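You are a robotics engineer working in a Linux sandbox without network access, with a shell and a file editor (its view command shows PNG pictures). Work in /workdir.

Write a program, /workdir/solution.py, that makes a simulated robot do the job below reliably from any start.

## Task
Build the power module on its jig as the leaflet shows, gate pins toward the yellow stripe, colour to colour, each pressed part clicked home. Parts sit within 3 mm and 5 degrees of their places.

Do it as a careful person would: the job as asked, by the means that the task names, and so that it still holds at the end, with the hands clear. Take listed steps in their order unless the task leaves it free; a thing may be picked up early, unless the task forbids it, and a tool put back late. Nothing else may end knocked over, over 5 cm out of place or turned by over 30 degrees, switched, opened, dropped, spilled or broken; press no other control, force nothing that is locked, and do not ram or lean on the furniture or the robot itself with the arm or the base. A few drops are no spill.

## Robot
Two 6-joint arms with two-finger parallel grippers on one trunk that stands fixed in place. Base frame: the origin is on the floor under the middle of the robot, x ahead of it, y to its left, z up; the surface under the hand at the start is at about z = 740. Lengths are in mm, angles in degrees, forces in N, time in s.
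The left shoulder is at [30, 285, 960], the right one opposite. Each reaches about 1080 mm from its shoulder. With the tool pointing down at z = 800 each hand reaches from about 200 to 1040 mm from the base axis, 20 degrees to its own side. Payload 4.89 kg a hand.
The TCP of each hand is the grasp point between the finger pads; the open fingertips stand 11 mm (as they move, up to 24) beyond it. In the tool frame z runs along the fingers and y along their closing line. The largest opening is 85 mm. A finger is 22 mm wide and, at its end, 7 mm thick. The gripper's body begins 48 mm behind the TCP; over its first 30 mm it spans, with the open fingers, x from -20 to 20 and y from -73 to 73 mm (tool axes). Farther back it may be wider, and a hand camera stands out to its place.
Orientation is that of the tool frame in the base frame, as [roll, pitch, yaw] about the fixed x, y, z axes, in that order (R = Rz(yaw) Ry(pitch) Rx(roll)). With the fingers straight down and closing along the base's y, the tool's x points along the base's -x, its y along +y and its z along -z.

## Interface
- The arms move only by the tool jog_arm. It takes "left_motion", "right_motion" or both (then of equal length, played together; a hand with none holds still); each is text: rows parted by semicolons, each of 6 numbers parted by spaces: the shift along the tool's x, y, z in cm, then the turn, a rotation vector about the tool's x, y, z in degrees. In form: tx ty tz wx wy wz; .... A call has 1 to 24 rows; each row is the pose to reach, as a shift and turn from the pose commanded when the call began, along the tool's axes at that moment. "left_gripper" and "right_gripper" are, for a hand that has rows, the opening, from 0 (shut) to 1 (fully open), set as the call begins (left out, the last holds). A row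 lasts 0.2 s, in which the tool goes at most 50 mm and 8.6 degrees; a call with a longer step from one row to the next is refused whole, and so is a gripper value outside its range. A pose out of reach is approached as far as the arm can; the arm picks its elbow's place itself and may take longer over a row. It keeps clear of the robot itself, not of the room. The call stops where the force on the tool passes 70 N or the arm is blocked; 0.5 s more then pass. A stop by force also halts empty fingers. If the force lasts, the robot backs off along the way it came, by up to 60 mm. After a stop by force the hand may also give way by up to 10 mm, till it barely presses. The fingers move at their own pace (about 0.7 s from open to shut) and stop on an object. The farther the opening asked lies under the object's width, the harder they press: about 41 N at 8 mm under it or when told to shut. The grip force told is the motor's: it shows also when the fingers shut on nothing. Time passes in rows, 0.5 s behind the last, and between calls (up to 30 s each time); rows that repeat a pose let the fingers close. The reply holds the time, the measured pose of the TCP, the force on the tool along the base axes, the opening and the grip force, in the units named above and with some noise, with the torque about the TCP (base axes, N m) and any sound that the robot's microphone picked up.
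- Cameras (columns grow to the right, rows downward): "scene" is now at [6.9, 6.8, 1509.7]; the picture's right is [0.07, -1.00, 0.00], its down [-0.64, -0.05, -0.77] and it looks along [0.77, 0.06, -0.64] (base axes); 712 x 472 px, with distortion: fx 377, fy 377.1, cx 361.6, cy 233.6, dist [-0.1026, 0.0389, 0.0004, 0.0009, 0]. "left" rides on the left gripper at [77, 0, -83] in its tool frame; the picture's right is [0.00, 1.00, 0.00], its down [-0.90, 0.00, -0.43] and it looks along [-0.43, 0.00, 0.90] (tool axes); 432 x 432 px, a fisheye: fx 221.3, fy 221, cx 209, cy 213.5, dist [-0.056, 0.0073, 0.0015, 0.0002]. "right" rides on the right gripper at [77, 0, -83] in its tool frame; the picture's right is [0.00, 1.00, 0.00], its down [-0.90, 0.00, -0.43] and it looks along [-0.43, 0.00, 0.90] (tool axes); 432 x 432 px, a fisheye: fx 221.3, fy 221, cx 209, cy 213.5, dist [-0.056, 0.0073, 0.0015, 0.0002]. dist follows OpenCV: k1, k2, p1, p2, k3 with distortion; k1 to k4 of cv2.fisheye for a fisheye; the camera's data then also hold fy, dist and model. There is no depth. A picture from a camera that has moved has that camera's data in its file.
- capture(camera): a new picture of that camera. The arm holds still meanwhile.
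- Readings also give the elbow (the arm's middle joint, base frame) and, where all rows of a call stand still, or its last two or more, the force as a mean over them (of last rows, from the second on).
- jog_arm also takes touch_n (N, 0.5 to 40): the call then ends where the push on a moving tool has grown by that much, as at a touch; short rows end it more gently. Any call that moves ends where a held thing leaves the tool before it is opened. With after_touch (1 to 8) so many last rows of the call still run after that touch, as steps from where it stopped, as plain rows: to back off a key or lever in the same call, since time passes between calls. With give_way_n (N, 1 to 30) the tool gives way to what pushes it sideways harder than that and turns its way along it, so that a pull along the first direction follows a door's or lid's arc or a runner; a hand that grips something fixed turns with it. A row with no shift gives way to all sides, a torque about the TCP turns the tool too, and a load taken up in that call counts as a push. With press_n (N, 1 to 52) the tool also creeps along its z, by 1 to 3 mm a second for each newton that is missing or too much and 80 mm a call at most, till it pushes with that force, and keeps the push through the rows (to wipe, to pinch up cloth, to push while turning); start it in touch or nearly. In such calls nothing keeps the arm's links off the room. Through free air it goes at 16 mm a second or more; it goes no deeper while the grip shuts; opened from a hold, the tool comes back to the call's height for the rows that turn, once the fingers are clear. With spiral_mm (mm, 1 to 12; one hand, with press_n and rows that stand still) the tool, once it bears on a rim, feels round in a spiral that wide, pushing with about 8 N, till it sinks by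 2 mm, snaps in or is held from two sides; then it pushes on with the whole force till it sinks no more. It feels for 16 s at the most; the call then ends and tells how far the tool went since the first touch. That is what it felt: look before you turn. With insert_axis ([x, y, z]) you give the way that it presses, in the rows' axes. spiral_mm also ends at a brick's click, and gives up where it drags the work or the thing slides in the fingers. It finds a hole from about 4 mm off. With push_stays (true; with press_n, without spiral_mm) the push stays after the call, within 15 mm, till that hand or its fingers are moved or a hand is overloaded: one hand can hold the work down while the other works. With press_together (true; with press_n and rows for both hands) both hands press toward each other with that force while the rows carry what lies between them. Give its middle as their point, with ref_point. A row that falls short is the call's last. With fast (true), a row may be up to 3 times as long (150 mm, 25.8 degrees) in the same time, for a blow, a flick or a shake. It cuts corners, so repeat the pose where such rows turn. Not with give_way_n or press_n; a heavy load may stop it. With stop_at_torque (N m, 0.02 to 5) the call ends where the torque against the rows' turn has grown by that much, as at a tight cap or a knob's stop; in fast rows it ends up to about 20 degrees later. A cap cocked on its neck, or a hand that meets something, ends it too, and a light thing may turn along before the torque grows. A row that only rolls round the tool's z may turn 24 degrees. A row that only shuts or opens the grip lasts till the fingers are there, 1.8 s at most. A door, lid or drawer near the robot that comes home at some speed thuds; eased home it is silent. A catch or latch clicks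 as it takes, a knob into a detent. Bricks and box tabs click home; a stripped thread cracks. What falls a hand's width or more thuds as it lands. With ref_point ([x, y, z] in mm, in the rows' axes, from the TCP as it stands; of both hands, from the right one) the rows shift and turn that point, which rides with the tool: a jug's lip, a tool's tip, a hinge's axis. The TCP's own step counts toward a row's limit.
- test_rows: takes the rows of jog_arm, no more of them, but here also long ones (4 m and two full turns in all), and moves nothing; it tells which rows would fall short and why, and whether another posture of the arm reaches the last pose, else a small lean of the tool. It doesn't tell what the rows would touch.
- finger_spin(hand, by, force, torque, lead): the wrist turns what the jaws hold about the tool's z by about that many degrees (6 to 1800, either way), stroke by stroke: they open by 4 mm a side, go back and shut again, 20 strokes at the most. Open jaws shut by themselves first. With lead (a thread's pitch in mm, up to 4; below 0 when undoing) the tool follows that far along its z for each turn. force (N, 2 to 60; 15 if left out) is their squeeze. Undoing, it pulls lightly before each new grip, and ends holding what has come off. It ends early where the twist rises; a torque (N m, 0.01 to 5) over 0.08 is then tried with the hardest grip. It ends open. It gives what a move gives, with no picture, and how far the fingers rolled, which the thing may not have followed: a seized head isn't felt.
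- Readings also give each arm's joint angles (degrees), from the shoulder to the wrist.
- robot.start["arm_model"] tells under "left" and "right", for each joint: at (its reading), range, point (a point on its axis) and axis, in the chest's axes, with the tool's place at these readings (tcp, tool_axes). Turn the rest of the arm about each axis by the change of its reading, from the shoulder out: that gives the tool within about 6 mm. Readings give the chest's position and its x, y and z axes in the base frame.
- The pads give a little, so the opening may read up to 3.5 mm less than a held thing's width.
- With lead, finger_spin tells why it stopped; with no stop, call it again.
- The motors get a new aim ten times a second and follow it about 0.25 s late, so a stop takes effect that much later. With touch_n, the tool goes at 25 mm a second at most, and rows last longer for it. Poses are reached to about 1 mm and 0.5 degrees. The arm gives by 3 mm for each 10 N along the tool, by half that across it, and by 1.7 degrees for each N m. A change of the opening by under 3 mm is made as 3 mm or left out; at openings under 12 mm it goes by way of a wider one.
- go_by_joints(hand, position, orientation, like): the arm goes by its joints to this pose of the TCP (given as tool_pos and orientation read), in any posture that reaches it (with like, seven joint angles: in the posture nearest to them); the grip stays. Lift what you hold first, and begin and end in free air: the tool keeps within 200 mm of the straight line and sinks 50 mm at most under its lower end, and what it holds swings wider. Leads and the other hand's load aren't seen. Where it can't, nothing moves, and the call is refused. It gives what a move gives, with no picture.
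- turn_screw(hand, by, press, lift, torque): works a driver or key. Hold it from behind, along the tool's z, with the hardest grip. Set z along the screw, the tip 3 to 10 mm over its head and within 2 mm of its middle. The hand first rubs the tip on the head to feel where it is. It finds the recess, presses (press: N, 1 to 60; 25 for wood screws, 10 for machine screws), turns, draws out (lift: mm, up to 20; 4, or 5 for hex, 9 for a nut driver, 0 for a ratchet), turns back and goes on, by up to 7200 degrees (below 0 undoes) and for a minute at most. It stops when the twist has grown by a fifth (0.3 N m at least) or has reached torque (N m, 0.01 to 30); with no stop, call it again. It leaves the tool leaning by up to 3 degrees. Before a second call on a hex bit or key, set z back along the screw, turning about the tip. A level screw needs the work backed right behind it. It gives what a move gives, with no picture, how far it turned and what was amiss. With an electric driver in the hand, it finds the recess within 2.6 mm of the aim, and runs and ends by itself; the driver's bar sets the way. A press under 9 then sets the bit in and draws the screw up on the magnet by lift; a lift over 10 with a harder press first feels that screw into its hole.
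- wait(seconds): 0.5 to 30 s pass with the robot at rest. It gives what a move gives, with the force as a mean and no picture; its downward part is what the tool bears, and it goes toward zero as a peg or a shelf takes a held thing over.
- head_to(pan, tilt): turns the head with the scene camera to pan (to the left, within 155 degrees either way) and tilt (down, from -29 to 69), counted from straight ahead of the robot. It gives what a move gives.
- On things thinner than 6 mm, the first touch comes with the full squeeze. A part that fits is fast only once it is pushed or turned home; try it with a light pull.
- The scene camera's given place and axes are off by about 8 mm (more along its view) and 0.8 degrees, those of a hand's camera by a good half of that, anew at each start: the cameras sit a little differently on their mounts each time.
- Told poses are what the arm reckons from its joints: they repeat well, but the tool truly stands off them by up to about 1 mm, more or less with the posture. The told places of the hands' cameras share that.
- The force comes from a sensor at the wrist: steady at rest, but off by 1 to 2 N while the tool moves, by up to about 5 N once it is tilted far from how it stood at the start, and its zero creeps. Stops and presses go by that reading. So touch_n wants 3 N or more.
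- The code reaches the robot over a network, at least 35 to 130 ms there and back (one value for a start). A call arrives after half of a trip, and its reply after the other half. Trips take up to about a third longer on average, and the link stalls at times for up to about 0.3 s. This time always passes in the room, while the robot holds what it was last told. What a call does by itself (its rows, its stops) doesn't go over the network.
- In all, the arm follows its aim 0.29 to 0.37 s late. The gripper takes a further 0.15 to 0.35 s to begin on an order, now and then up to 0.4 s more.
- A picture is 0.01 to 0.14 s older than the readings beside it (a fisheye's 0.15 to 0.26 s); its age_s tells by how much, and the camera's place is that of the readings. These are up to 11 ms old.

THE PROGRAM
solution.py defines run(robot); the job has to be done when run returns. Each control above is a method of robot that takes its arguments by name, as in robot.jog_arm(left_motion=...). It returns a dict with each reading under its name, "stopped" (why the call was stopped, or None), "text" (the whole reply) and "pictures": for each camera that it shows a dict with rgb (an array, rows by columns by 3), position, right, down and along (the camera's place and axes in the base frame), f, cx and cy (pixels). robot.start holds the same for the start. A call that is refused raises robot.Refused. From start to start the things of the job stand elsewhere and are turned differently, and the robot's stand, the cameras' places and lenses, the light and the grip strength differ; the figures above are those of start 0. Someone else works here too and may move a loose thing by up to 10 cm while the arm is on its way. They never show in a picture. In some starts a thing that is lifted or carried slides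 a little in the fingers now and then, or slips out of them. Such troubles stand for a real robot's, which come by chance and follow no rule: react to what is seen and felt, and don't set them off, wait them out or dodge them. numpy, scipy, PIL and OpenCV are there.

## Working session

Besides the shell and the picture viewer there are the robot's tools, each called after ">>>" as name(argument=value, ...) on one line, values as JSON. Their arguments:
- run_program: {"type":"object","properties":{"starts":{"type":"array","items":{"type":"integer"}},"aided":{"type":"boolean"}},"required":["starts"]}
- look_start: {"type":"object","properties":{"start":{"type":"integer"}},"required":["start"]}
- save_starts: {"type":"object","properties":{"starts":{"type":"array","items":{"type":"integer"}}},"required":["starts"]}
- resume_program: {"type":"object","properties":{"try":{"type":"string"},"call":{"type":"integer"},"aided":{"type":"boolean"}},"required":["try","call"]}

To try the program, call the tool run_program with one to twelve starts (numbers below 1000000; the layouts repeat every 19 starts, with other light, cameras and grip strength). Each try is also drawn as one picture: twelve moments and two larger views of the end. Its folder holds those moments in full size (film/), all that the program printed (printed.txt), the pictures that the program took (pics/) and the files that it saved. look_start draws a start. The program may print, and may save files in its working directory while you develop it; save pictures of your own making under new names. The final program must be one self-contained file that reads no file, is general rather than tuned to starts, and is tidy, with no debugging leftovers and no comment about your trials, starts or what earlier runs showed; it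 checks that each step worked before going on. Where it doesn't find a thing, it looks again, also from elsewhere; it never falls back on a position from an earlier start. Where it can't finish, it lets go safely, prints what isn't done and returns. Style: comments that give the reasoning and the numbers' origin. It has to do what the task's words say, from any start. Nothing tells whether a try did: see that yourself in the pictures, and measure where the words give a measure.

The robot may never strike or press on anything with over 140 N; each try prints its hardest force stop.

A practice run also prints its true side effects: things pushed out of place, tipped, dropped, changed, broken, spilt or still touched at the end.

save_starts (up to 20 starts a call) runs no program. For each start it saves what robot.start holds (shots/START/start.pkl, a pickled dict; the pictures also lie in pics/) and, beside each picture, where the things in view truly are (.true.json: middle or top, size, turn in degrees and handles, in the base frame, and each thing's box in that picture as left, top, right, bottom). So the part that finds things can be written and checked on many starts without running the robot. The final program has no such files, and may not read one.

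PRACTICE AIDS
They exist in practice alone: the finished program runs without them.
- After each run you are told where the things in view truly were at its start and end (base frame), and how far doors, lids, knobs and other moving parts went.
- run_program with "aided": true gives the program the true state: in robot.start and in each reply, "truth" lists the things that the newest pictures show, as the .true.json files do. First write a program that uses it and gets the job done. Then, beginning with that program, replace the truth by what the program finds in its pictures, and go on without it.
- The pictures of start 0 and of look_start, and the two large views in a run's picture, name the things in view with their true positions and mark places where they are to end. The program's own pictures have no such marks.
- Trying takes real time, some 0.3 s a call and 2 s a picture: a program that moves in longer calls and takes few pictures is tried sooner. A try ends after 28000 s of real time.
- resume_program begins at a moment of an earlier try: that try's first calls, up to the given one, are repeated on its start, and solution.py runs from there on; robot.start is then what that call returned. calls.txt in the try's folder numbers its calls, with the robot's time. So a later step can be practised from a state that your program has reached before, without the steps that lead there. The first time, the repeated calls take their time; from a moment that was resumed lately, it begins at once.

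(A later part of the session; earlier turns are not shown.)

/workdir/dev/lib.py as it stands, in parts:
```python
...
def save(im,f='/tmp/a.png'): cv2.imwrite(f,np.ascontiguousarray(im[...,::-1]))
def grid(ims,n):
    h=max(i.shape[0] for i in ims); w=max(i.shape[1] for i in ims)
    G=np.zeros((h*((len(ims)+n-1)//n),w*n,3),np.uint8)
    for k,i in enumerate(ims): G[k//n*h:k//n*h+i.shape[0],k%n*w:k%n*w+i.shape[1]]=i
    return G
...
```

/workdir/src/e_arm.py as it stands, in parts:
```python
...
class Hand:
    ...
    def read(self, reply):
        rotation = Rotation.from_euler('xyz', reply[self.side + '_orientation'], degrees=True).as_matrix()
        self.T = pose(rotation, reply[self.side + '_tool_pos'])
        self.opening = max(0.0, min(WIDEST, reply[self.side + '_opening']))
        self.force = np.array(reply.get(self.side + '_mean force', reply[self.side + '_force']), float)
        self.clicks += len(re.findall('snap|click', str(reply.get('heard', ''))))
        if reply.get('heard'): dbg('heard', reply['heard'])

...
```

```bash
cd /workdir && cat src/d_room.py src/f_calibration.py src/g_scene.py dev/recorder.py dev/d.sh dev/snap.py dev/replay.py /tmp/v2.py
```

```text
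# ---------------------------------------------------------------------------------------------- clearance

FAR = 30.0                      # gaps wider than this are not told apart


class Blocks:
    """Boxes with rounded edges, as arrays; a ball is a box of no size."""

    def __init__(self, rows):
        self.middles, self.axes, self.halves, self.radii = (np.array(column, float) for column in zip(*rows))


def block_rows(bodies, radius=0.0):
    return [(apply(body.T, (solid.low + solid.high) / 2), body.T[:3, :3], (solid.high - solid.low) / 2, radius)
            for body in bodies for solid in body.shape.solids if not solid.mark]


def gaps(middles, axes, halves, radii, fixed):
    """The least gap to the `fixed` blocks for each of several placings of a set of moving blocks.

    Near pairs are tested along the separating axes of two boxes, which never overstates a gap.
    """
    local = np.einsum('fij,nmfi->nmfj', fixed.axes, middles[:, :, None] - fixed.middles)
    outside = local - np.clip(local, -fixed.halves, fixed.halves)
    n, m, f = np.nonzero(np.linalg.norm(outside, axis=-1) < (np.linalg.norm(halves, axis=1) + radii + FAR)[:, None])
    own, other = axes[n, m], fixed.axes[f]
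    crossed = np.cross(own.transpose(0, 2, 1)[:, :, None], other.transpose(0, 2, 1)[:, None]).reshape(-1, 9, 3)
    lines = unit(np.concatenate([own.transpose(0, 2, 1), other.transpose(0, 2, 1), crossed,
                                 np.einsum('pij,pj->pi', other, outside[n, m, f])[:, None]], 1))
    gap = (np.abs(lines @ (middles[n, m] - fixed.middles[f])[..., None]) - np.abs(lines @ own) @ halves[m, :, None]
           - np.abs(lines @ other) @ fixed.halves[f, :, None])[..., 0].max(1, initial=0) - radii[m] - fixed.radii[f]
    result = np.full(len(middles), FAR)
    np.minimum.at(result, n, gap)
    return result


def hand_rows(narrow, wide):
    """The room, in tool axes, that a hand takes while its opening changes between two values.

    The two pads come first.  The sizes are from the robot's data and from the hand camera's view of its fingers.
    """
    tip, rows = fingertip(narrow), []
    for breadth, thickness, back, front, spare in ((11, 7.3, tip - 38, tip, 0), (11, 12, tip - 38, tip - 11, 1),
                                                   (17, 30, -48, tip - 38, 2)):
        for side in (-1, 1):
            inner, outer = narrow / 2, wide / 2 + thickness
            rows.append(((0, side * (inner + outer) / 2, (back + front) / 2), np.eye(3),
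                         (breadth, (outer - inner) / 2, (front - back) / 2), spare))
    rows.append(((0, 0, -70), np.eye(3), (18, 60 + 0.14 * wide, 20), 3))            # links
    rows.append(((0, 0, -150), np.eye(3), (0, 0, 40), 47))                          # body and force sensor
    rows.append(((62, 0, -95), np.eye(3), (20, 0, 0), 22))                          # camera on its bracket
    return rows

# ---------------------------------------------------------------------------------------------- calibration

def find_jig(views):
    """The jig's pose, roughly, from whichever view shows most of it."""
    found = []
    for view in views:
        flat = Flat(view, view.eye, 330, 3.0)
        found += [flat.match(JIG, seed)[0] for seed in flat.seeds(JIG)]
    if not found or max(share for _, share, _ in found) < 0.3:
        raise Setback('the jig is not in sight')
    return max(found, key=lambda match: match[0])[2]


def calibration_poses(hand, jig, obstacles, count=8):
    """Views of the jig that differ as much as can be, since only turns tell where the camera sits."""
    point = apply(jig, np.array([0, 0, BED_Z]))
    poses = np.concatenate([hand.sight_poses(point, reach, slant, bearing, 12)[::2] for reach, slant, bearing in
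                            [(170, 0, 0)] + [(195, 26, bearing) for bearing in range(0, 360, 45)] + [(210, 38, 0)]])
    gap, lowest = hand.room(poses, obstacles, (hand.opening,))
    poses = poses[(gap > 15) & (lowest > TRAVEL_HEIGHT + 10)]
    chosen = [poses[np.argmin(poses[:, 2, 2])]]
    while len(chosen) < count:
        chosen.append(max(poses, key=lambda T: min(angle_between(T, other) + 2 * np.degrees(
            np.linalg.norm(T[:3, 2] - other[:3, 2])) for other in chosen)))
    rolls = hand.posture(np.array([hand.T] + chosen))[0][:, 5]
    return [chosen[i] for i in np.argsort(rolls[1:] * (1 if rolls[0] < 0 else -1))]


def calibrate(hand, views, jig):
    """Set the error of the camera's mount so that all views agree on the jig; returns the jig's pose."""
    sightings = []
    for view in views:
        flat = Flat(view, jig[:3, 3], 220, 2.0)
        body = Body(JIG, flat.match(JIG, jig[:2, 3], slack=24)[0][2])
        body.T, quality = fit(body, [view], [], FREE, reaches=(8, 5, 2.5, 1.5))
        if quality > 0.5:
            sightings.append(Edges(view, body, [], 1.5))
    if len(sightings) < 4:
        raise Setback('the %s camera sees too little of the jig' % hand.side)

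    def unpacked(values):
        placed = nudged(jig, np.r_[values[6:8], BENCH_Z - jig[2, 3], 0, 0, values[8]], jig[:3, 3])
        return shift(*values[:3]) @ turn(values[3:6]), placed, values[9:].reshape(-1, 3)

    def residuals(values):
        # The arm's own error, which changes with its posture, is a small shift of each view: 0.3 mm of it
        # weighs like a dozen edge points a third of a pixel off.
        error, placed, slips = unpacked(values)
        return np.concatenate([edges.residuals(placed, shift(*slip) @ edges.view.T @ error)
                               for edges, slip in zip(sightings, slips)] + [3.5 * slips.ravel()])

    for reach in (4, 2.5, None):        # a view that went astray by itself is drawn back by the others
        values = least_squares(residuals, np.zeros(9 + 3 * len(sightings)), loss='soft_l1', f_scale=0.5, xtol=1e-3).x
        error, jig, slips = unpacked(values)
        hand.mount_error = hand.mount_error @ error
        for view in views:
            view.T = view.T @ error
        if reach:
            sightings = [Edges(view, Body(JIG, jig), [], reach) for view in views]
    dbg('cal', hand.side, hand.mount_error[:3, 3], rotation_vector(hand.mount_error), jig[:3, 3], 'slips', slips.std(0))
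    return jig

# ---------------------------------------------------------------------------------------------- the bench

def plain_block(T, length, width, height):
    return Body(Shape([box(0, 0, length, width, 0, height, None)], spacing=1e4), T)


def easel_block(x, y, yaw, width):
    """The leaflet on its stand, from the middle of its lower edge.  It leans back by 28 degrees; 24 are assumed."""
    return plain_block(shift(x, y, BENCH_Z) @ turn(Z, yaw) @ turn(Y, 24) @ shift(20, 0, 0), 40, width, 360)


def overlap(a, b):
    """Whether the middle of either body lies over the other."""
    return any(cv2.pointPolygonTest(cv2.convexHull(apply(p.T, p.shape.corners)[:, :2].astype(np.float32)),
                                    tuple(q.middle[:2]), True) > -2 for p, q in ((a, b), (b, a)))


class Scene:
    """What is known to stand on the bench."""

    def __init__(self):
        # Until they are seen, the bench and the leaflet are taken to bound the strip that the arms can work in.
        self.outline = np.array([(630, -520), (1000, -520), (1000, 620), (630, 620)], np.float32)
        self.easel = easel_block(1000, 0, 0, 1600)
        self.module = []            # the jig and the parts seated on it
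        self.loose = []             # parts that are still to be fitted
        self.props = []             # the blocks that the flat parts lay on
        self.strays = []            # whatever else was seen
        self.hints = []             # places where a part was lost

    @property
    def bodies(self):
        return self.module + self.loose + self.props

    def obstacles(self, without=None):
        return Blocks(block_rows([b for b in self.bodies + self.strays + [self.easel] if b is not without]))

    def missing(self, kind):
        return kind.count - sum(body.shape is kind for body in self.module + self.loose)

    def inside(self, point):
        """How far a point lies inside the bench's outline."""
        return cv2.pointPolygonTest(self.outline, tuple(map(float, point[:2])), True)

    def fits(self, body, obstacles):
        """Whether a part could be set down there, clear of the rest and of the bench's edges."""
        own = Blocks(block_rows([body]))
        return gaps(own.middles[None], own.axes[None], own.halves, own.radii, obstacles)[0] > 6 \
            and min(self.inside(corner) for corner in apply(body.T, body.shape.solids[0].corners)) > 15

    def balanced(self, view, held=()):
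        return view.balance(self.bodies + [self.easel, *held], (self.outline.min(0), self.outline.max(0)))

    def flat(self, view, middle, reach, step, hiding=()):
        """A flattened view of the bench alone, without the module and the furniture."""
        flat = Flat(view, middle, reach, step, [self.easel, *self.module, *self.props, *hiding])
        on_bench = np.zeros_like(flat.valid)
        cv2.fillConvexPoly(on_bench, np.round((self.outline - flat.low) / step).astype(np.int32), 1)
        flat.valid *= on_bench
        return flat

    def chart(self, views):
        """Find the bench's outline and the leaflet from where the views show bare bench."""
        step, middle, reach = 4.0, np.array([900.0, 0.0]), 900
        seen = bare = False
        for view in views:
            flat = Flat(view, middle, reach, step)
            near = (flat.valid > 0) & (np.linalg.norm(flat.points[..., :2] - view.eye[:2], axis=-1) < 270)
            seen = seen | near
            bare = bare | (near & (cv2.erode((flat.misfit('bench') < 2).astype(np.uint8), np.ones((3, 3))) > 0))
        _, labels, stats, _ = cv2.connectedComponentsWithStats(bare.astype(np.uint8), connectivity=4)
        bare = labels == 1 + stats[1:, 4].argmax()
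        bench = flat.points[bare, :2]
        centre, size, angle = cv2.minAreaRect(bench.astype(np.float32))
        self.outline = cv2.boxPoints((centre, (size[0] + 16, size[1] + 16), angle))     # with its white rim
        # The leaflet is what is left beyond the jig when all that is narrower than 70 mm has been rubbed out.
        covered = seen & ~bare & (flat.points[..., 0] > self.module[0].middle[0] + 70) \
            & (flat.points[..., 1] > bench[:, 1].min() + 20) & (flat.points[..., 1] < bench[:, 1].max() - 20)
        covered = cv2.morphologyEx(covered.astype(np.uint8), cv2.MORPH_OPEN, np.ones((17, 17)))
        count, labels, stats, _ = cv2.connectedComponentsWithStats(covered)
        if count > 1:
            leaflet = labels == 1 + stats[1:, 4].argmax()
            rows = np.flatnonzero(leaflet.any(1))
            y, x = flat.points[rows, 0, 1], flat.points[0, leaflet[rows].argmax(1), 0] + step
            slope = np.median((x[25:] - x[:-25]) / (y[25:] - y[:-25])) if len(y) > 25 else 0.0
            offset = np.median(x - slope * y)
            ends = y[np.abs(x - slope * y - offset) < 14][[0, -1]]
            self.easel = easel_block(offset + slope * ends.mean(), ends.mean(), -math.degrees(math.atan(slope)),
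                                     np.ptp(ends) + 30)

    def recognise(self, views, middles, reach):
        """Add the missing parts that the views show around their middles, the large ones first."""
        for large in (True, False):
            kinds = [kind for kind in KINDS if kind.large == large and self.missing(kind) > 0]
            flats = [self.flat(view, middle, reach + 90 * large, (view.eye[2] - BENCH_Z) / 230 * (1 + large), self.loose)
                     for view, middle in zip(views, middles)] if kinds else []
            for kind in kinds:
                seeds = [(flat, seed) for flat in flats for seed in flat.seeds(kind)]
                candidates = []
                for flat, seed in sorted(seeds, key=lambda pair: np.linalg.norm(pair[1] - pair[0].view.eye[:2])):
                    if not any(rivals[0][1] > 0.55 and np.linalg.norm(
                            flat.cells(apply(rivals[0][2], kind.middle)) * flat.step + flat.low - seed) < kind.radius
                               for rivals, _ in candidates):
                        candidates.append((flat.match(kind, seed), flat.view))
                for rivals, view in sorted(candidates, key=lambda pair: -pair[0][0][1]):
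                    _, share, T = rivals[0]
                    if share > 0.3 and self.missing(kind) > 0 and not any(overlap(Body(kind, T), b) for b in self.loose):
                        body, quality = self.closest_fit(kind, rivals, view)
                        if share + quality > 0.85:
                            self.loose.append(body)
                            for flat in flats:
                                flat.hide(body)

    def closest_fit(self, kind, rivals, view):
        """Of the poses that fill the part's outline about equally, the one whose edges and marks fit best."""
        def judged(area, T):
            body = Body(kind, T)
            body.T, quality = fit(body, [view], self.bodies, FLAT)
            dbg('  rival', kind.name, rivals[0][1], area / rivals[0][0], quality, shading(body, view), body.middle, heading_of(body.T), body.T[2, :3])
            return 2 * area / rivals[0][0] + quality + 0.25 * shading(body, view), body, quality

        return max((judged(area, T) for area, _, T in rivals[:4] if area > 0.8 * rivals[0][0]), key=lambda r: r[0])[1:]

    def update(self, view, middle, reach):
        """Take in a view: parts near its middle are found anew, parts that are gone are dropped, the rest is noted."""
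        step = (view.eye[2] - BENCH_Z) / 230
        flat = self.flat(view, middle, reach + 40, step)
        for body in list(self.loose):
            near = np.linalg.norm(body.middle[:2] - middle[:2]) < (25 if body.shape.large else 60)
            if flat.in_sight(body) > 0.55 and (near or flat.likeness(body) < 0.2):
                if body.shape is HEADER and body.T[2, 2] > 0.9:
                    # From above, its top shines as light as its shadow: only its edges tell where it stands.
                    body.T, quality = fit(body, [view], self.bodies, FLAT, reaches=(6, 4, 2.5, 1.5))
                    dbg('tracked', quality)
                    if quality > 0.55:
                        continue
                self.loose.remove(body)
        self.recognise([view], [middle], reach)
        self.strays = [stray for stray in self.strays
                       if flat.in_sight(stray) < 0.5 and not any(overlap(stray, body) for body in self.loose)]
        for body in self.loose:
            flat.hide(body)
        odd = cv2.morphologyEx((flat.misfit('bench') > 3.5).astype(np.uint8) * flat.valid, cv2.MORPH_OPEN,
                               np.ones((round(6 / step),) * 2))
        for contour in cv2.findContours(odd, cv2.RETR_EXTERNAL, cv2.CHAIN_APPROX_SIMPLE)[0]:
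            (x, y), (length, width), angle = cv2.minAreaRect((contour * step + flat.low).astype(np.float32))
            if length * width > 60 and self.inside((x, y)) > 12:
                dbg('stray', x, y, length, width)
                self.strays.append(plain_block(shift(x, y, BENCH_Z) @ turn(Z, angle), length + 2, width + 2, 38))

import pickle as _pk, traceback as _tb, time as _time
class _Rec:
    def __init__(s, robot):
        s._r, s.start, s.Refused, s.log, s.t = robot, robot.start, robot.Refused, [], 0.0
        s.log.append(('start', {}, s._strip(robot.start)))
    def _strip(s, r):
        r = dict(r); r['pictures'] = {k: {a: b for a, b in p.items() if a != 'rgb'} for k, p in r.get('pictures', {}).items()}
        return r
    def __getattr__(s, name):
        def call(**kw):
            try: r = getattr(s._r, name)(**kw)
            except s._r.Refused as e:
                s.log.append((name, kw, {'refused': str(e)})); raise
            s.log.append((name, kw, s._strip(r))); s.t = r.get('time', s.t)
            return r
        return call
_inner = run
_REC = None
def dbg(*a):
    _DBG.append('[%d %.0fs] ' % (len(_REC.log) - 1, _REC.t) + ' '.join(str(np.round(x, 2)) if isinstance(x, (np.ndarray, float)) else str(x) for x in a))
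_DBG = []
_print = print
def print(*a):
    dbg('PRINT', *a); _print(*a)
def run(robot):
    global _REC
    np.set_printoptions(precision=2, suppress=True, linewidth=200)
    _REC = _Rec(robot); t0 = _time.process_time()
    try: _inner(_REC)
    except Exception: print('CRASH', _tb.format_exc()[-900:])
    finally:
        dbg('cpu', _time.process_time() - t0)
        _pk.dump(_REC.log, open('log.pkl', 'wb')); open('dbg.txt', 'w').write('\n'.join(_DBG) + '\n')
#!/bin/bash
# compact dbg: d.sh run from to [extra grep -v args]
r=$1; a=$2; b=$3; shift 3
awk -v a=$a -v b=$b '{n=substr($1,2)+0; if(n>=a && n<=b) print}' /workdir/runs/$r/dbg.txt | grep -v -e '  rival' "$@" | cut -d' ' -f1,3- | sed 's/  */ /g; s/\[ /[/g; s/ \]/]/g; s/-\?0\. /0 /g; s/-\?0\.\]/0]/g; s/^\[//' | cut -c1-150
exec(open('/workdir/dev/lib.py').read()); exec(open('/workdir/dev/replay.py').read())
def load_snap(run,n):
    F=Fake(run); b=Builder(F); d=pickle.load(open(F.d+'/snap%d.pkl'%n,'rb'))
    def body(r):
        if isinstance(r[0],tuple): return plain_block(r[1],2*r[0][0],2*r[0][1],r[0][2])
        return Body(JIG if r[0]<0 else KINDS[r[0]],r[1])
    for k in ('module','loose','props','strays'): setattr(b.scene,k,[body(r) for r in d[k]])
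    b.scene.easel=body(d['easel']); b.scene.outline=d['outline']
    for h,(m,e) in zip(b.hands,d['hands']): h.mounts=m; h.mount_error=e; mean=np.mean(m,0); h.mount=pose(Rotation.from_matrix(mean[:3,:3]).as_matrix(),mean[:3,3])
    return F,b
def view_at(F,b,i):
    while F.log[i][0]!='capture': i-=1
    side=F.log[i][1]['camera']; j=i
    while side+'_opening' not in F.log[j][2]: j-=1
    return b.scene.balanced(b.hands[side=='right'].view(F.reply(i)['pictures'][side],F.log[j][2][side+'_opening']))
"""exec this after lib.py.  Fake(run_dir) replays a recorded run."""
class Done(BaseException): pass
class Fake:
    class Refused(Exception): pass
    def __init__(s,d,stop=None):
        s.d=d if d.startswith('/') else '/workdir/runs/'+d; s.log=pickle.load(open(s.d+'/log.pkl','rb')); s.i=0; s.stop=stop; fs=sorted((f for f in glob.glob(s.d+'/pics/*.png') if '/000_' not in f),key=lambda f:int(os.path.basename(f).split('_')[0])); s.file=dict(zip([i for i,l in enumerate(s.log) if l[0]=='capture'],fs)); s.start=s.reply(0)
    def reply(s,i):
        r=dict(s.log[i][2]); r['pictures']={k:dict(p,rgb=cv2.imread(s.file[i] if i else '%s/pics/000_%s.png'%(s.d,k))[...,::-1].copy()) for k,p in r.get('pictures',{}).items()}; return r
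    def __getattr__(s,name):
        def call(**kw):
            s.i+=1
            if s.i>=len(s.log) or (s.stop and s.i>s.stop): raise Done()
            if s.log[s.i][0]!=name: print('DIVERGED at',s.i,name,s.log[s.i][0]); raise Done()
            return s.reply(s.i)
        return call
VERB=[True]
def dbg(*a):
    if VERB[0]: print(*[np.round(x,2) if isinstance(x,(np.ndarray,float)) else x for x in a])
exec(open('/workdir/dev/lib.py').read()); exec(open('/workdir/dev/replay.py').read())
def crops(run,calls,pt,half=30,size=300,gain=1.6):
    F=Fake(run); out=[]
    for i,p in zip(calls,pt):
        while F.log[i][0]!='capture': i-=1
        side=F.log[i][1]['camera']; pic=F.reply(i)['pictures'][side]
        v=View(pic,told_pose(pic)); c=v.project(np.array([p],float))[0]; k=size/2/half
        im=cv2.warpAffine(v.image,np.array([[k,0,size/2-k*c[0]],[0,k,size/2-k*c[1]]]),(size,size),flags=cv2.INTER_CUBIC)
        im=np.ascontiguousarray(np.clip(im*gain,0,255).astype(np.uint8)); cv2.putText(im,str(i),(3,15),0,.5,(255,255,0)); out.append(im)
    return out
if __name__=='__main__':
    save(grid(crops('012_start4',[499,541,583,655],[(712,-328,755),(730,-87,750),(753,-220,750),(724,-76,755)])+crops('012_start2',[466,520,560,610],[(724,-268,755),(760,-328,755),(760,-328,755),(760,-328,755)]),4))
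```

```bash
cd /workdir && ls runs pics | head -80; cat dev/lib.py; dev/d.sh 013_start2 480 900 | tail -70
```

```text
pics:

runs:
002_start1
003_start0
004_start0
005_start0
007_start0
007_start2
007_start6
007_start8
008_start0
009_start0
009_start13
009_start17
009_start3
010_start1
010_start4
011_start0
012_start2
012_start4
013_start2
013_start5
import glob,os,pickle,json,time,sys
for _f in sorted(glob.glob('/workdir/src/*.py')): exec(compile(open(_f).read(),_f,'exec'))
np.set_printoptions(precision=2,suppress=True,linewidth=170)
def loadpic(f):
    f=f[:-4] if f.endswith('.png') else f
    d=json.load(open(f+'.json')); d['rgb']=cv2.imread(f+'.png')[...,::-1].copy(); return d
def save(im,f='/tmp/a.png'): cv2.imwrite(f,np.ascontiguousarray(im[...,::-1]))
def grid(ims,n):
    h=max(i.shape[0] for i in ims); w=max(i.shape[1] for i in ims)
    G=np.zeros((h*((len(ims)+n-1)//n),w*n,3),np.uint8)
    for k,i in enumerate(ims): G[k//n*h:k//n*h+i.shape[0],k%n*w:k%n*w+i.shape[1]]=i
    return G
def u8(im): return np.ascontiguousarray(np.clip(im*105,0,255).astype(np.uint8))
def overlay(view,bodies,others=(),centre=None,half=None,size=400,text='',reach=1.5):
    px=view.project(apply(bodies[0].T,bodies[0].shape.corners))
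    c=(px.min(0)+px.max(0))/2 if centre is None else centre
    h=max(np.ptp(px,axis=0).max()*.7,25) if half is None else half
    k=size/2/h; M=np.array([[k,0,size/2-k*c[0]],[0,k,size/2-k*c[1]]])
    im=u8(cv2.warpAffine(view.image,M,(size,size),flags=cv2.INTER_CUBIC))
    for b in bodies:
        e=Edges(view,b,[o for o in list(others)+list(bodies) if o is not b],reach); p=view.project(apply(b.T,e.points))@M[:,:2].T+M[:,2]
        for q,w,er in zip(p,e.weights,e.errors(b.T)): cv2.circle(im,(int(q[0]*16),int(q[1]*16)),20,(0,255,0) if w>0 and abs(er)<1 else (255,0,255),-1,cv2.LINE_AA,4)
    cv2.putText(im,text,(3,15),0,.5,(255,255,0),1,cv2.LINE_AA); return im
def yaw_of(T):
    a=T[:3,0] if abs(T[2,0])<.7 else -T[:3,2]
    return math.degrees(math.atan2(a[1],a[0]))
def descr(b): return '%s %s yaw %.1f up %s'%(getattr(b.shape,'name','?'),b.middle.round(2),yaw_of(b.T),b.T[2,:3].round(2))
500 at grasp False [-0.36 -0.13 -0.05] [0.2 -0.1 0.09]
504 module 0.45 [-0.24 -0.55 0] 0.16
504 PRINT the module does not look as it should
508 set down True -0.0 [-0.1 0.2 1.8]
510 plan header stops 0 right w 7.0 lean 0.0 0.0 to [797.82 0.39 769.] merit 1.78 2
512 tracked 0.87
512 plan header stops 0 right w 7.0 lean 0.0 0.0 to [797.82 0.39 769.] merit 1.78 2
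514 hover fit True 0.76 0.68 0.7 [748.51 -291.95 753.]
516 at grasp False [0.12 -0.02 -0.25] [-0.1 -0.3 0.2]
520 module 0.45 [-0.24 -0.71 0] 0.16
520 PRINT the module does not look as it should
524 set down True -0.1 [0.2 0.5 1.3]
526 plan header stops 0 right w 7.0 lean 0.0 0.0 to [797.82 0.39 769.] merit 1.78 2
528 tracked 0.65
528 plan header stops 0 right w 7.0 lean 0.0 0.0 to [797.82 0.39 769.] merit 1.78 2
530 hover fit True 0.77 0.82 0.68 [748.32 -291.94 753.]
532 at grasp False [-0.03 0.3 0.05] [0.1 0 -0.3]
536 module 0.45 [-0.5 -0.2 0] 0.19
536 PRINT the module does not look as it should
540 set down True 0.1 [0.3 0 0.9]
542 plan header stops 0 right w 7.0 lean 0.0 0.0 to [797.82 0.39 769.] merit 1.78 2
544 tracked 1.0
544 plan header stops 0 right w 7.0 lean 0.0 0.0 to [797.82 0.39 769.] merit 1.78 2
546 hover fit True 0.84 0.75 0.73 [748.91 -292.38 753.]
548 at grasp False [-0.29 0.27 -0.05] [0.1 -0.1 0.07]
552 module 0.45 [-0.34 -0.55 0] 0.13
552 PRINT the module does not look as it should
556 set down True 0.1 [0.1 0.2 1.8]
558 plan header stops 0 right w 7.0 lean 0.0 0.0 to [797.82 0.39 769.] merit 1.78 2
560 tracked 1.0
560 plan header stops 0 right w 7.0 lean 0.0 0.0 to [797.82 0.39 769.] merit 1.78 2
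562 hover fit True 0.81 0.72 0.72 [749.56 -292.41 753.]
564 at grasp False [0.06 -0.03 0.35] [0.1 -0.3 0]
568 module 0.46 [-0.27 -0.37 0] 0.17
568 PRINT the module does not look as it should
572 set down True -0.2 [0.2 0.1 1.8]
574 plan header stops 0 right w 7.0 lean 0.0 0.0 to [797.82 0.39 769.] merit 1.78 2
576 tracked 0.96
576 plan header stops 0 right w 7.0 lean 0.0 0.0 to [797.82 0.39 769.] merit 1.78 2
578 hover fit True 0.85 0.78 0.7 [749.33 -292.77 753.]
580 at grasp False [-0.35 -0.05 0.55] [0.1 0.1 0.04]
584 module 0.44 [-0.94 -0.17 0] 0.26
584 PRINT the module does not look as it should
588 set down True 0.1 [-0.2 0.2 1.5]
590 plan header stops 0 right w 7.0 lean 0.0 0.0 to [797.82 0.39 769.] merit 1.78 2
592 tracked 0.94
592 plan header stops 0 right w 7.0 lean 0.0 0.0 to [797.82 0.39 769.] merit 1.78 2
594 hover fit True 0.79 0.72 0.73 [750.05 -293.19 753.]
596 at grasp False [-0.04 0.02 0.35] [-0.2 0.1 0.07]
600 module 0.36 [-0.58 -0.47 0] 0.12
600 PRINT the module does not look as it should
604 set down True -0.2 [0.2 0.2 2.]
606 plan header stops 0 right w 7.0 lean 0.0 0.0 to [797.82 0.39 769.] merit 1.78 2
608 tracked 0.88
608 plan header stops 0 right w 7.0 lean 0.0 0.0 to [797.82 0.39 769.] merit 1.78 2
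610 hover fit True 0.87 0.85 0.71 [750.07 -292.99 753.]
612 at grasp False [-0.08 -0.07 0.05] [0 0 -0.07]
616 module 0.43 [-0.59 -0.59 0] 0.11
616 PRINT the module does not look as it should
620 set down True -0.1 [0.6 0.2 1.5]
622 plan header stops 0 right w 7.0 lean 0.0 0.0 to [797.82 0.39 769.] merit 1.78 2
624 tracked 1.0
624 plan header stops 0 right w 7.0 lean 0.0 0.0 to [797.82 0.39 769.] merit 1.78 2
626 hover fit True 0.91 0.85 0.74 [750.19 -292.99 753.]
628 at grasp False [-0.1 0.05 0.05] [0.2 0.1 -0.11]
632 module 0.44 [-0.38 -0.34 0] 0.19
632 PRINT the module does not look as it should
636 set down True -0.1 [0.2 0.3 1.2]
638 PRINT CRASH Traceback (most recent call last):
638 cpu 72.42
```

View /workdir/start0/pics/000_scene.png

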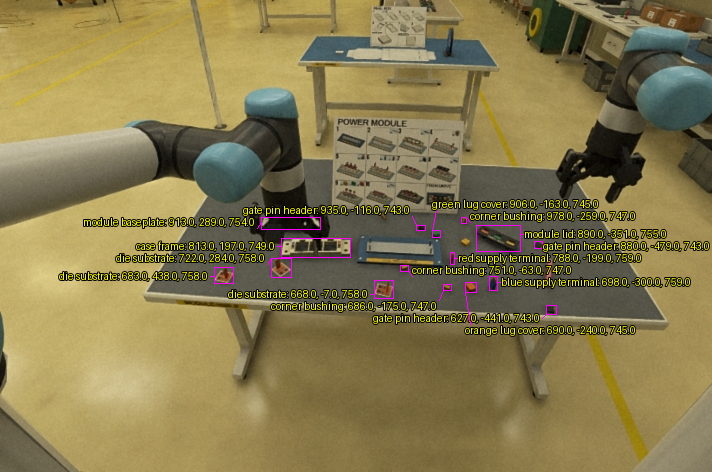

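```bash
cd /workdir && ls /tmp/*.png | head -50; ls runs/002_start1/pics runs/003_start0/pics | grep png | head -80; cat dev/ex1.py | head -30
```

```text
/tmp/a.png
/tmp/b.png
000_left.png
000_right.png
000_scene.png
000_left.png
000_right.png
000_scene.png
004_scene.png
007_left.png
010_left.png
012_left.png
014_left.png
016_left.png
018_left.png
025_right.png
028_right.png
030_right.png
032_right.png
034_right.png
037_right.png
def run(robot):
    L,Rr=Arm(robot,'left'),Arm(robot,'right')
    b=np.array([1057.,0,740]); up=unit([143,0,272])
    L.go([600,450,1000]); Rr.go([600,-450,1050])
    for arm,ys in ((L,(130,25)),(Rr,(-185,-80))):
        k=Kin(robot.start,arm.side); sg=1 if arm.side=='left' else -1
        first=True
        for y in ys:
            for h in ((225,140,60) if first else (60,140,225)):
                t=b+up*h+[0,y,0]
                R=Rz(-sg*15)@Ry(-75)@Rz(sg*160)@DOWN
                for dist in range(135,300,10):
                    p=t-R@CAM_P-dist*unit([0.8,-sg*0.2,-0.55])
                    q=None
                    for a in (0,.5,1):
                        q,ok=k.ik(p+[10,0,0],Rz(-sg*15)@Ry(-75)@Rz(sg*160*a)@DOWN,q)
                    n=np.array([-up[2],0,up[0]])
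                    if ok and (p-b)@n>50 and p[2]>820: break
                if first and h==225:
                    arm.go([700,sg*300,1000],Rz(sg*160)@DOWN)
                    arm.go(p+[-100,0,50],R)
                r=arm.go(p,R); print(arm.side,y,h,dist,p.round(),arm.p,q.round(),r[arm.side+'_joint angles'])
                if np.linalg.norm(arm.p-p)>5: print(r['text']); arm.cp,arm.cR=arm.p.copy(),arm.R.copy()
                r=robot.capture(camera=arm.side)
            first=False
        arm.go(arm.cp+[-150,0,50],R)
        arm.go([700,sg*300,1000],Rz(sg*160)@DOWN)
        arm.go([600,450*sg,1000],DOWN)
```

```bash
cd /workdir && dev/d.sh 013_start2 60 500 -e 'hover fit' -e 'at grasp' -e 'set down' -e plan -e stray -e tracked | tail -95
```

```text
69 in hand 0.92 [-0.06 -0.17 1.05] [-0.62 0.04 0.12]
69 module 0.94 [-0.1 0.02 0] 0.0
71 feel [-0.14 0.28 -1.05] F [-0.3 0 -2.3] o 51.9
77 press 6 -0.08 -0.18 [-1.35 0.8 5.68] 0.0
80 ===== 1 frame
93 in hand 0.84 [-0.44 -0.25 -0.37] [0.73 0.05 0.2]
93 module 0.84 [0.38 0.31 0] 0.01
95 feel [0.22 0.6 -0.03] F [-0.1 -0.2 0.9] o 58.7
101 press 6 -0.28 -0.38 [-1.43 0.68 5.93] 0.0
104 ===== 2 bushing
131 module 0.9 [-0.19 -0.3 0] -0.04
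133 feel [0.03 0.49 13.29] F [0.2 -0.3 -0.4] o 14.1
135 spiral [-1.5, 0.2, 0.1] | stopped in row 3 (left hand): it sank and bears again, or is held from two sides; the commanded pose is now the me [0.15
141 heard snap
141 press 30 1.22 0.02 [-6.17 2.37 24.12] 0.0
144 ===== 3 bushing
173 module 0.87 [-0.27 -0.48 0] 0.27
175 feel [-0.02 0.18 6.9] F [0.3 0 0.5] o 13.2
177 spiral [-1.3, -0.3, 0.2] | stopped in row 3 (right hand): it sank and bears again, or is held from two sides; the commanded pose is now the [0.24 
183 heard snap
183 press 30 1.62 0.42 [-6.25 -2.64 24.27] 0.0
186 ===== 4 bushing
212 module 0.91 [-0.45 0.39 0] -0.32
214 feel [0.08 0.37 1.81] F [0.5 -0.2 0.7] o 14.1
220 heard snap
220 press 30 1.32 -0.08 [-5.83 2.4 24.21] 0.0
223 ===== 5 bushing
263 module 0.86 [0.55 -0.14 0] 0.06
265 feel [0.34 -0.22 1.69] F [-0.4 0.2 2.] o 14.1
271 heard snap
271 press 30 1.72 0.42 [-6.42 -2.26 24.49] 0.0
274 ===== 6 substrate
296 module 0.95 [-0.02 0.62 0] -0.03
298 feel [-0.12 -0.35 0.3] F [0 -0.1 0.9] o 2.9
304 press 6 -0.38 -0.58 [-0.6 0.35 5.11] 0.0
307 ===== 7 substrate
318 module 0.99 [-0.05 -0.47 0] 0.12
320 feel [0.44 -0.12 -0.07] F [0.3 -0.1 1.] o 2.9
326 press 6 -0.38 -0.68 [-0.73 0.19 5.63] 0.0
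329 ===== 8 substrate
342 module 0.98 [0.35 -0.08 0] 0.15
344 feel [0.66 0.36 0.06] F [-0.1 -0.2 1.7] o 2.9
350 press 6 0.22 0.02 [-0.68 -0.3 5.32] 0.0
353 ===== 9 red terminal
355 PRINT the red terminal is no longer where it was
372 module 0.78 [0.35 -0.39 0] -0.02
374 feel [-0.51 -0.09 9.12] F [-0.3 -0.3 1.1] o 18.0
376 heard snap
376 spiral [-0.5, -0.1, -9.0] | heard: snap | stopped in row 3 (right hand): it sank and bears again, or is held from two sides; the commanded [-0.14 
382 press 30 0.52 0.12 [-3.89 -2.63 24.44] 0.0
385 ===== 10 blue terminal
396 module 0.96 [-0.47 0.63 0] -0.09
398 feel [-0.03 0.19 1.5] F [0.3 0 2.1] o 18.0
404 heard snap
404 press 30 1.82 0.02 [-4.05 -1.92 23.75] 0.0
407 ===== 11 header
431 module 0.93 [0.51 -0.1 0] -0.08
433 feel [-0.24 0.37 8.6] F [0 -0.3 0.7] o 6.8
435 heard snap
435 spiral [-0.2, -0.3, -0.8] | heard: snap | stopped in row 3 (right hand): it sank and bears again, or is held from two sides; the commanded [0.36 -
441 press 30 0.22 0.12 [-7.25 -3.67 24.63] 1.1
445 ===== 12 header
471 module 0.45 [-0.35 -0.19 0] 0.16
471 PRINT the module does not look as it should
488 module 0.41 [-0.52 -0.48 0] 0.21
488 PRINT the module does not look as it should
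```

```bash
cd /workdir && cat > /tmp/lf.py <<'E'
exec(open('/workdir/dev/lib.py').read())
ims=[cv2.imread('runs/003_start0/pics/%s.png'%n)[...,::-1] for n in ('007_left','010_left','012_left','014_left','016_left','018_left','025_right','028_right','030_right','032_right','034_right','037_right')]
save(grid(ims,4))
E
python /tmp/lf.py
```

```text
(no output)
```

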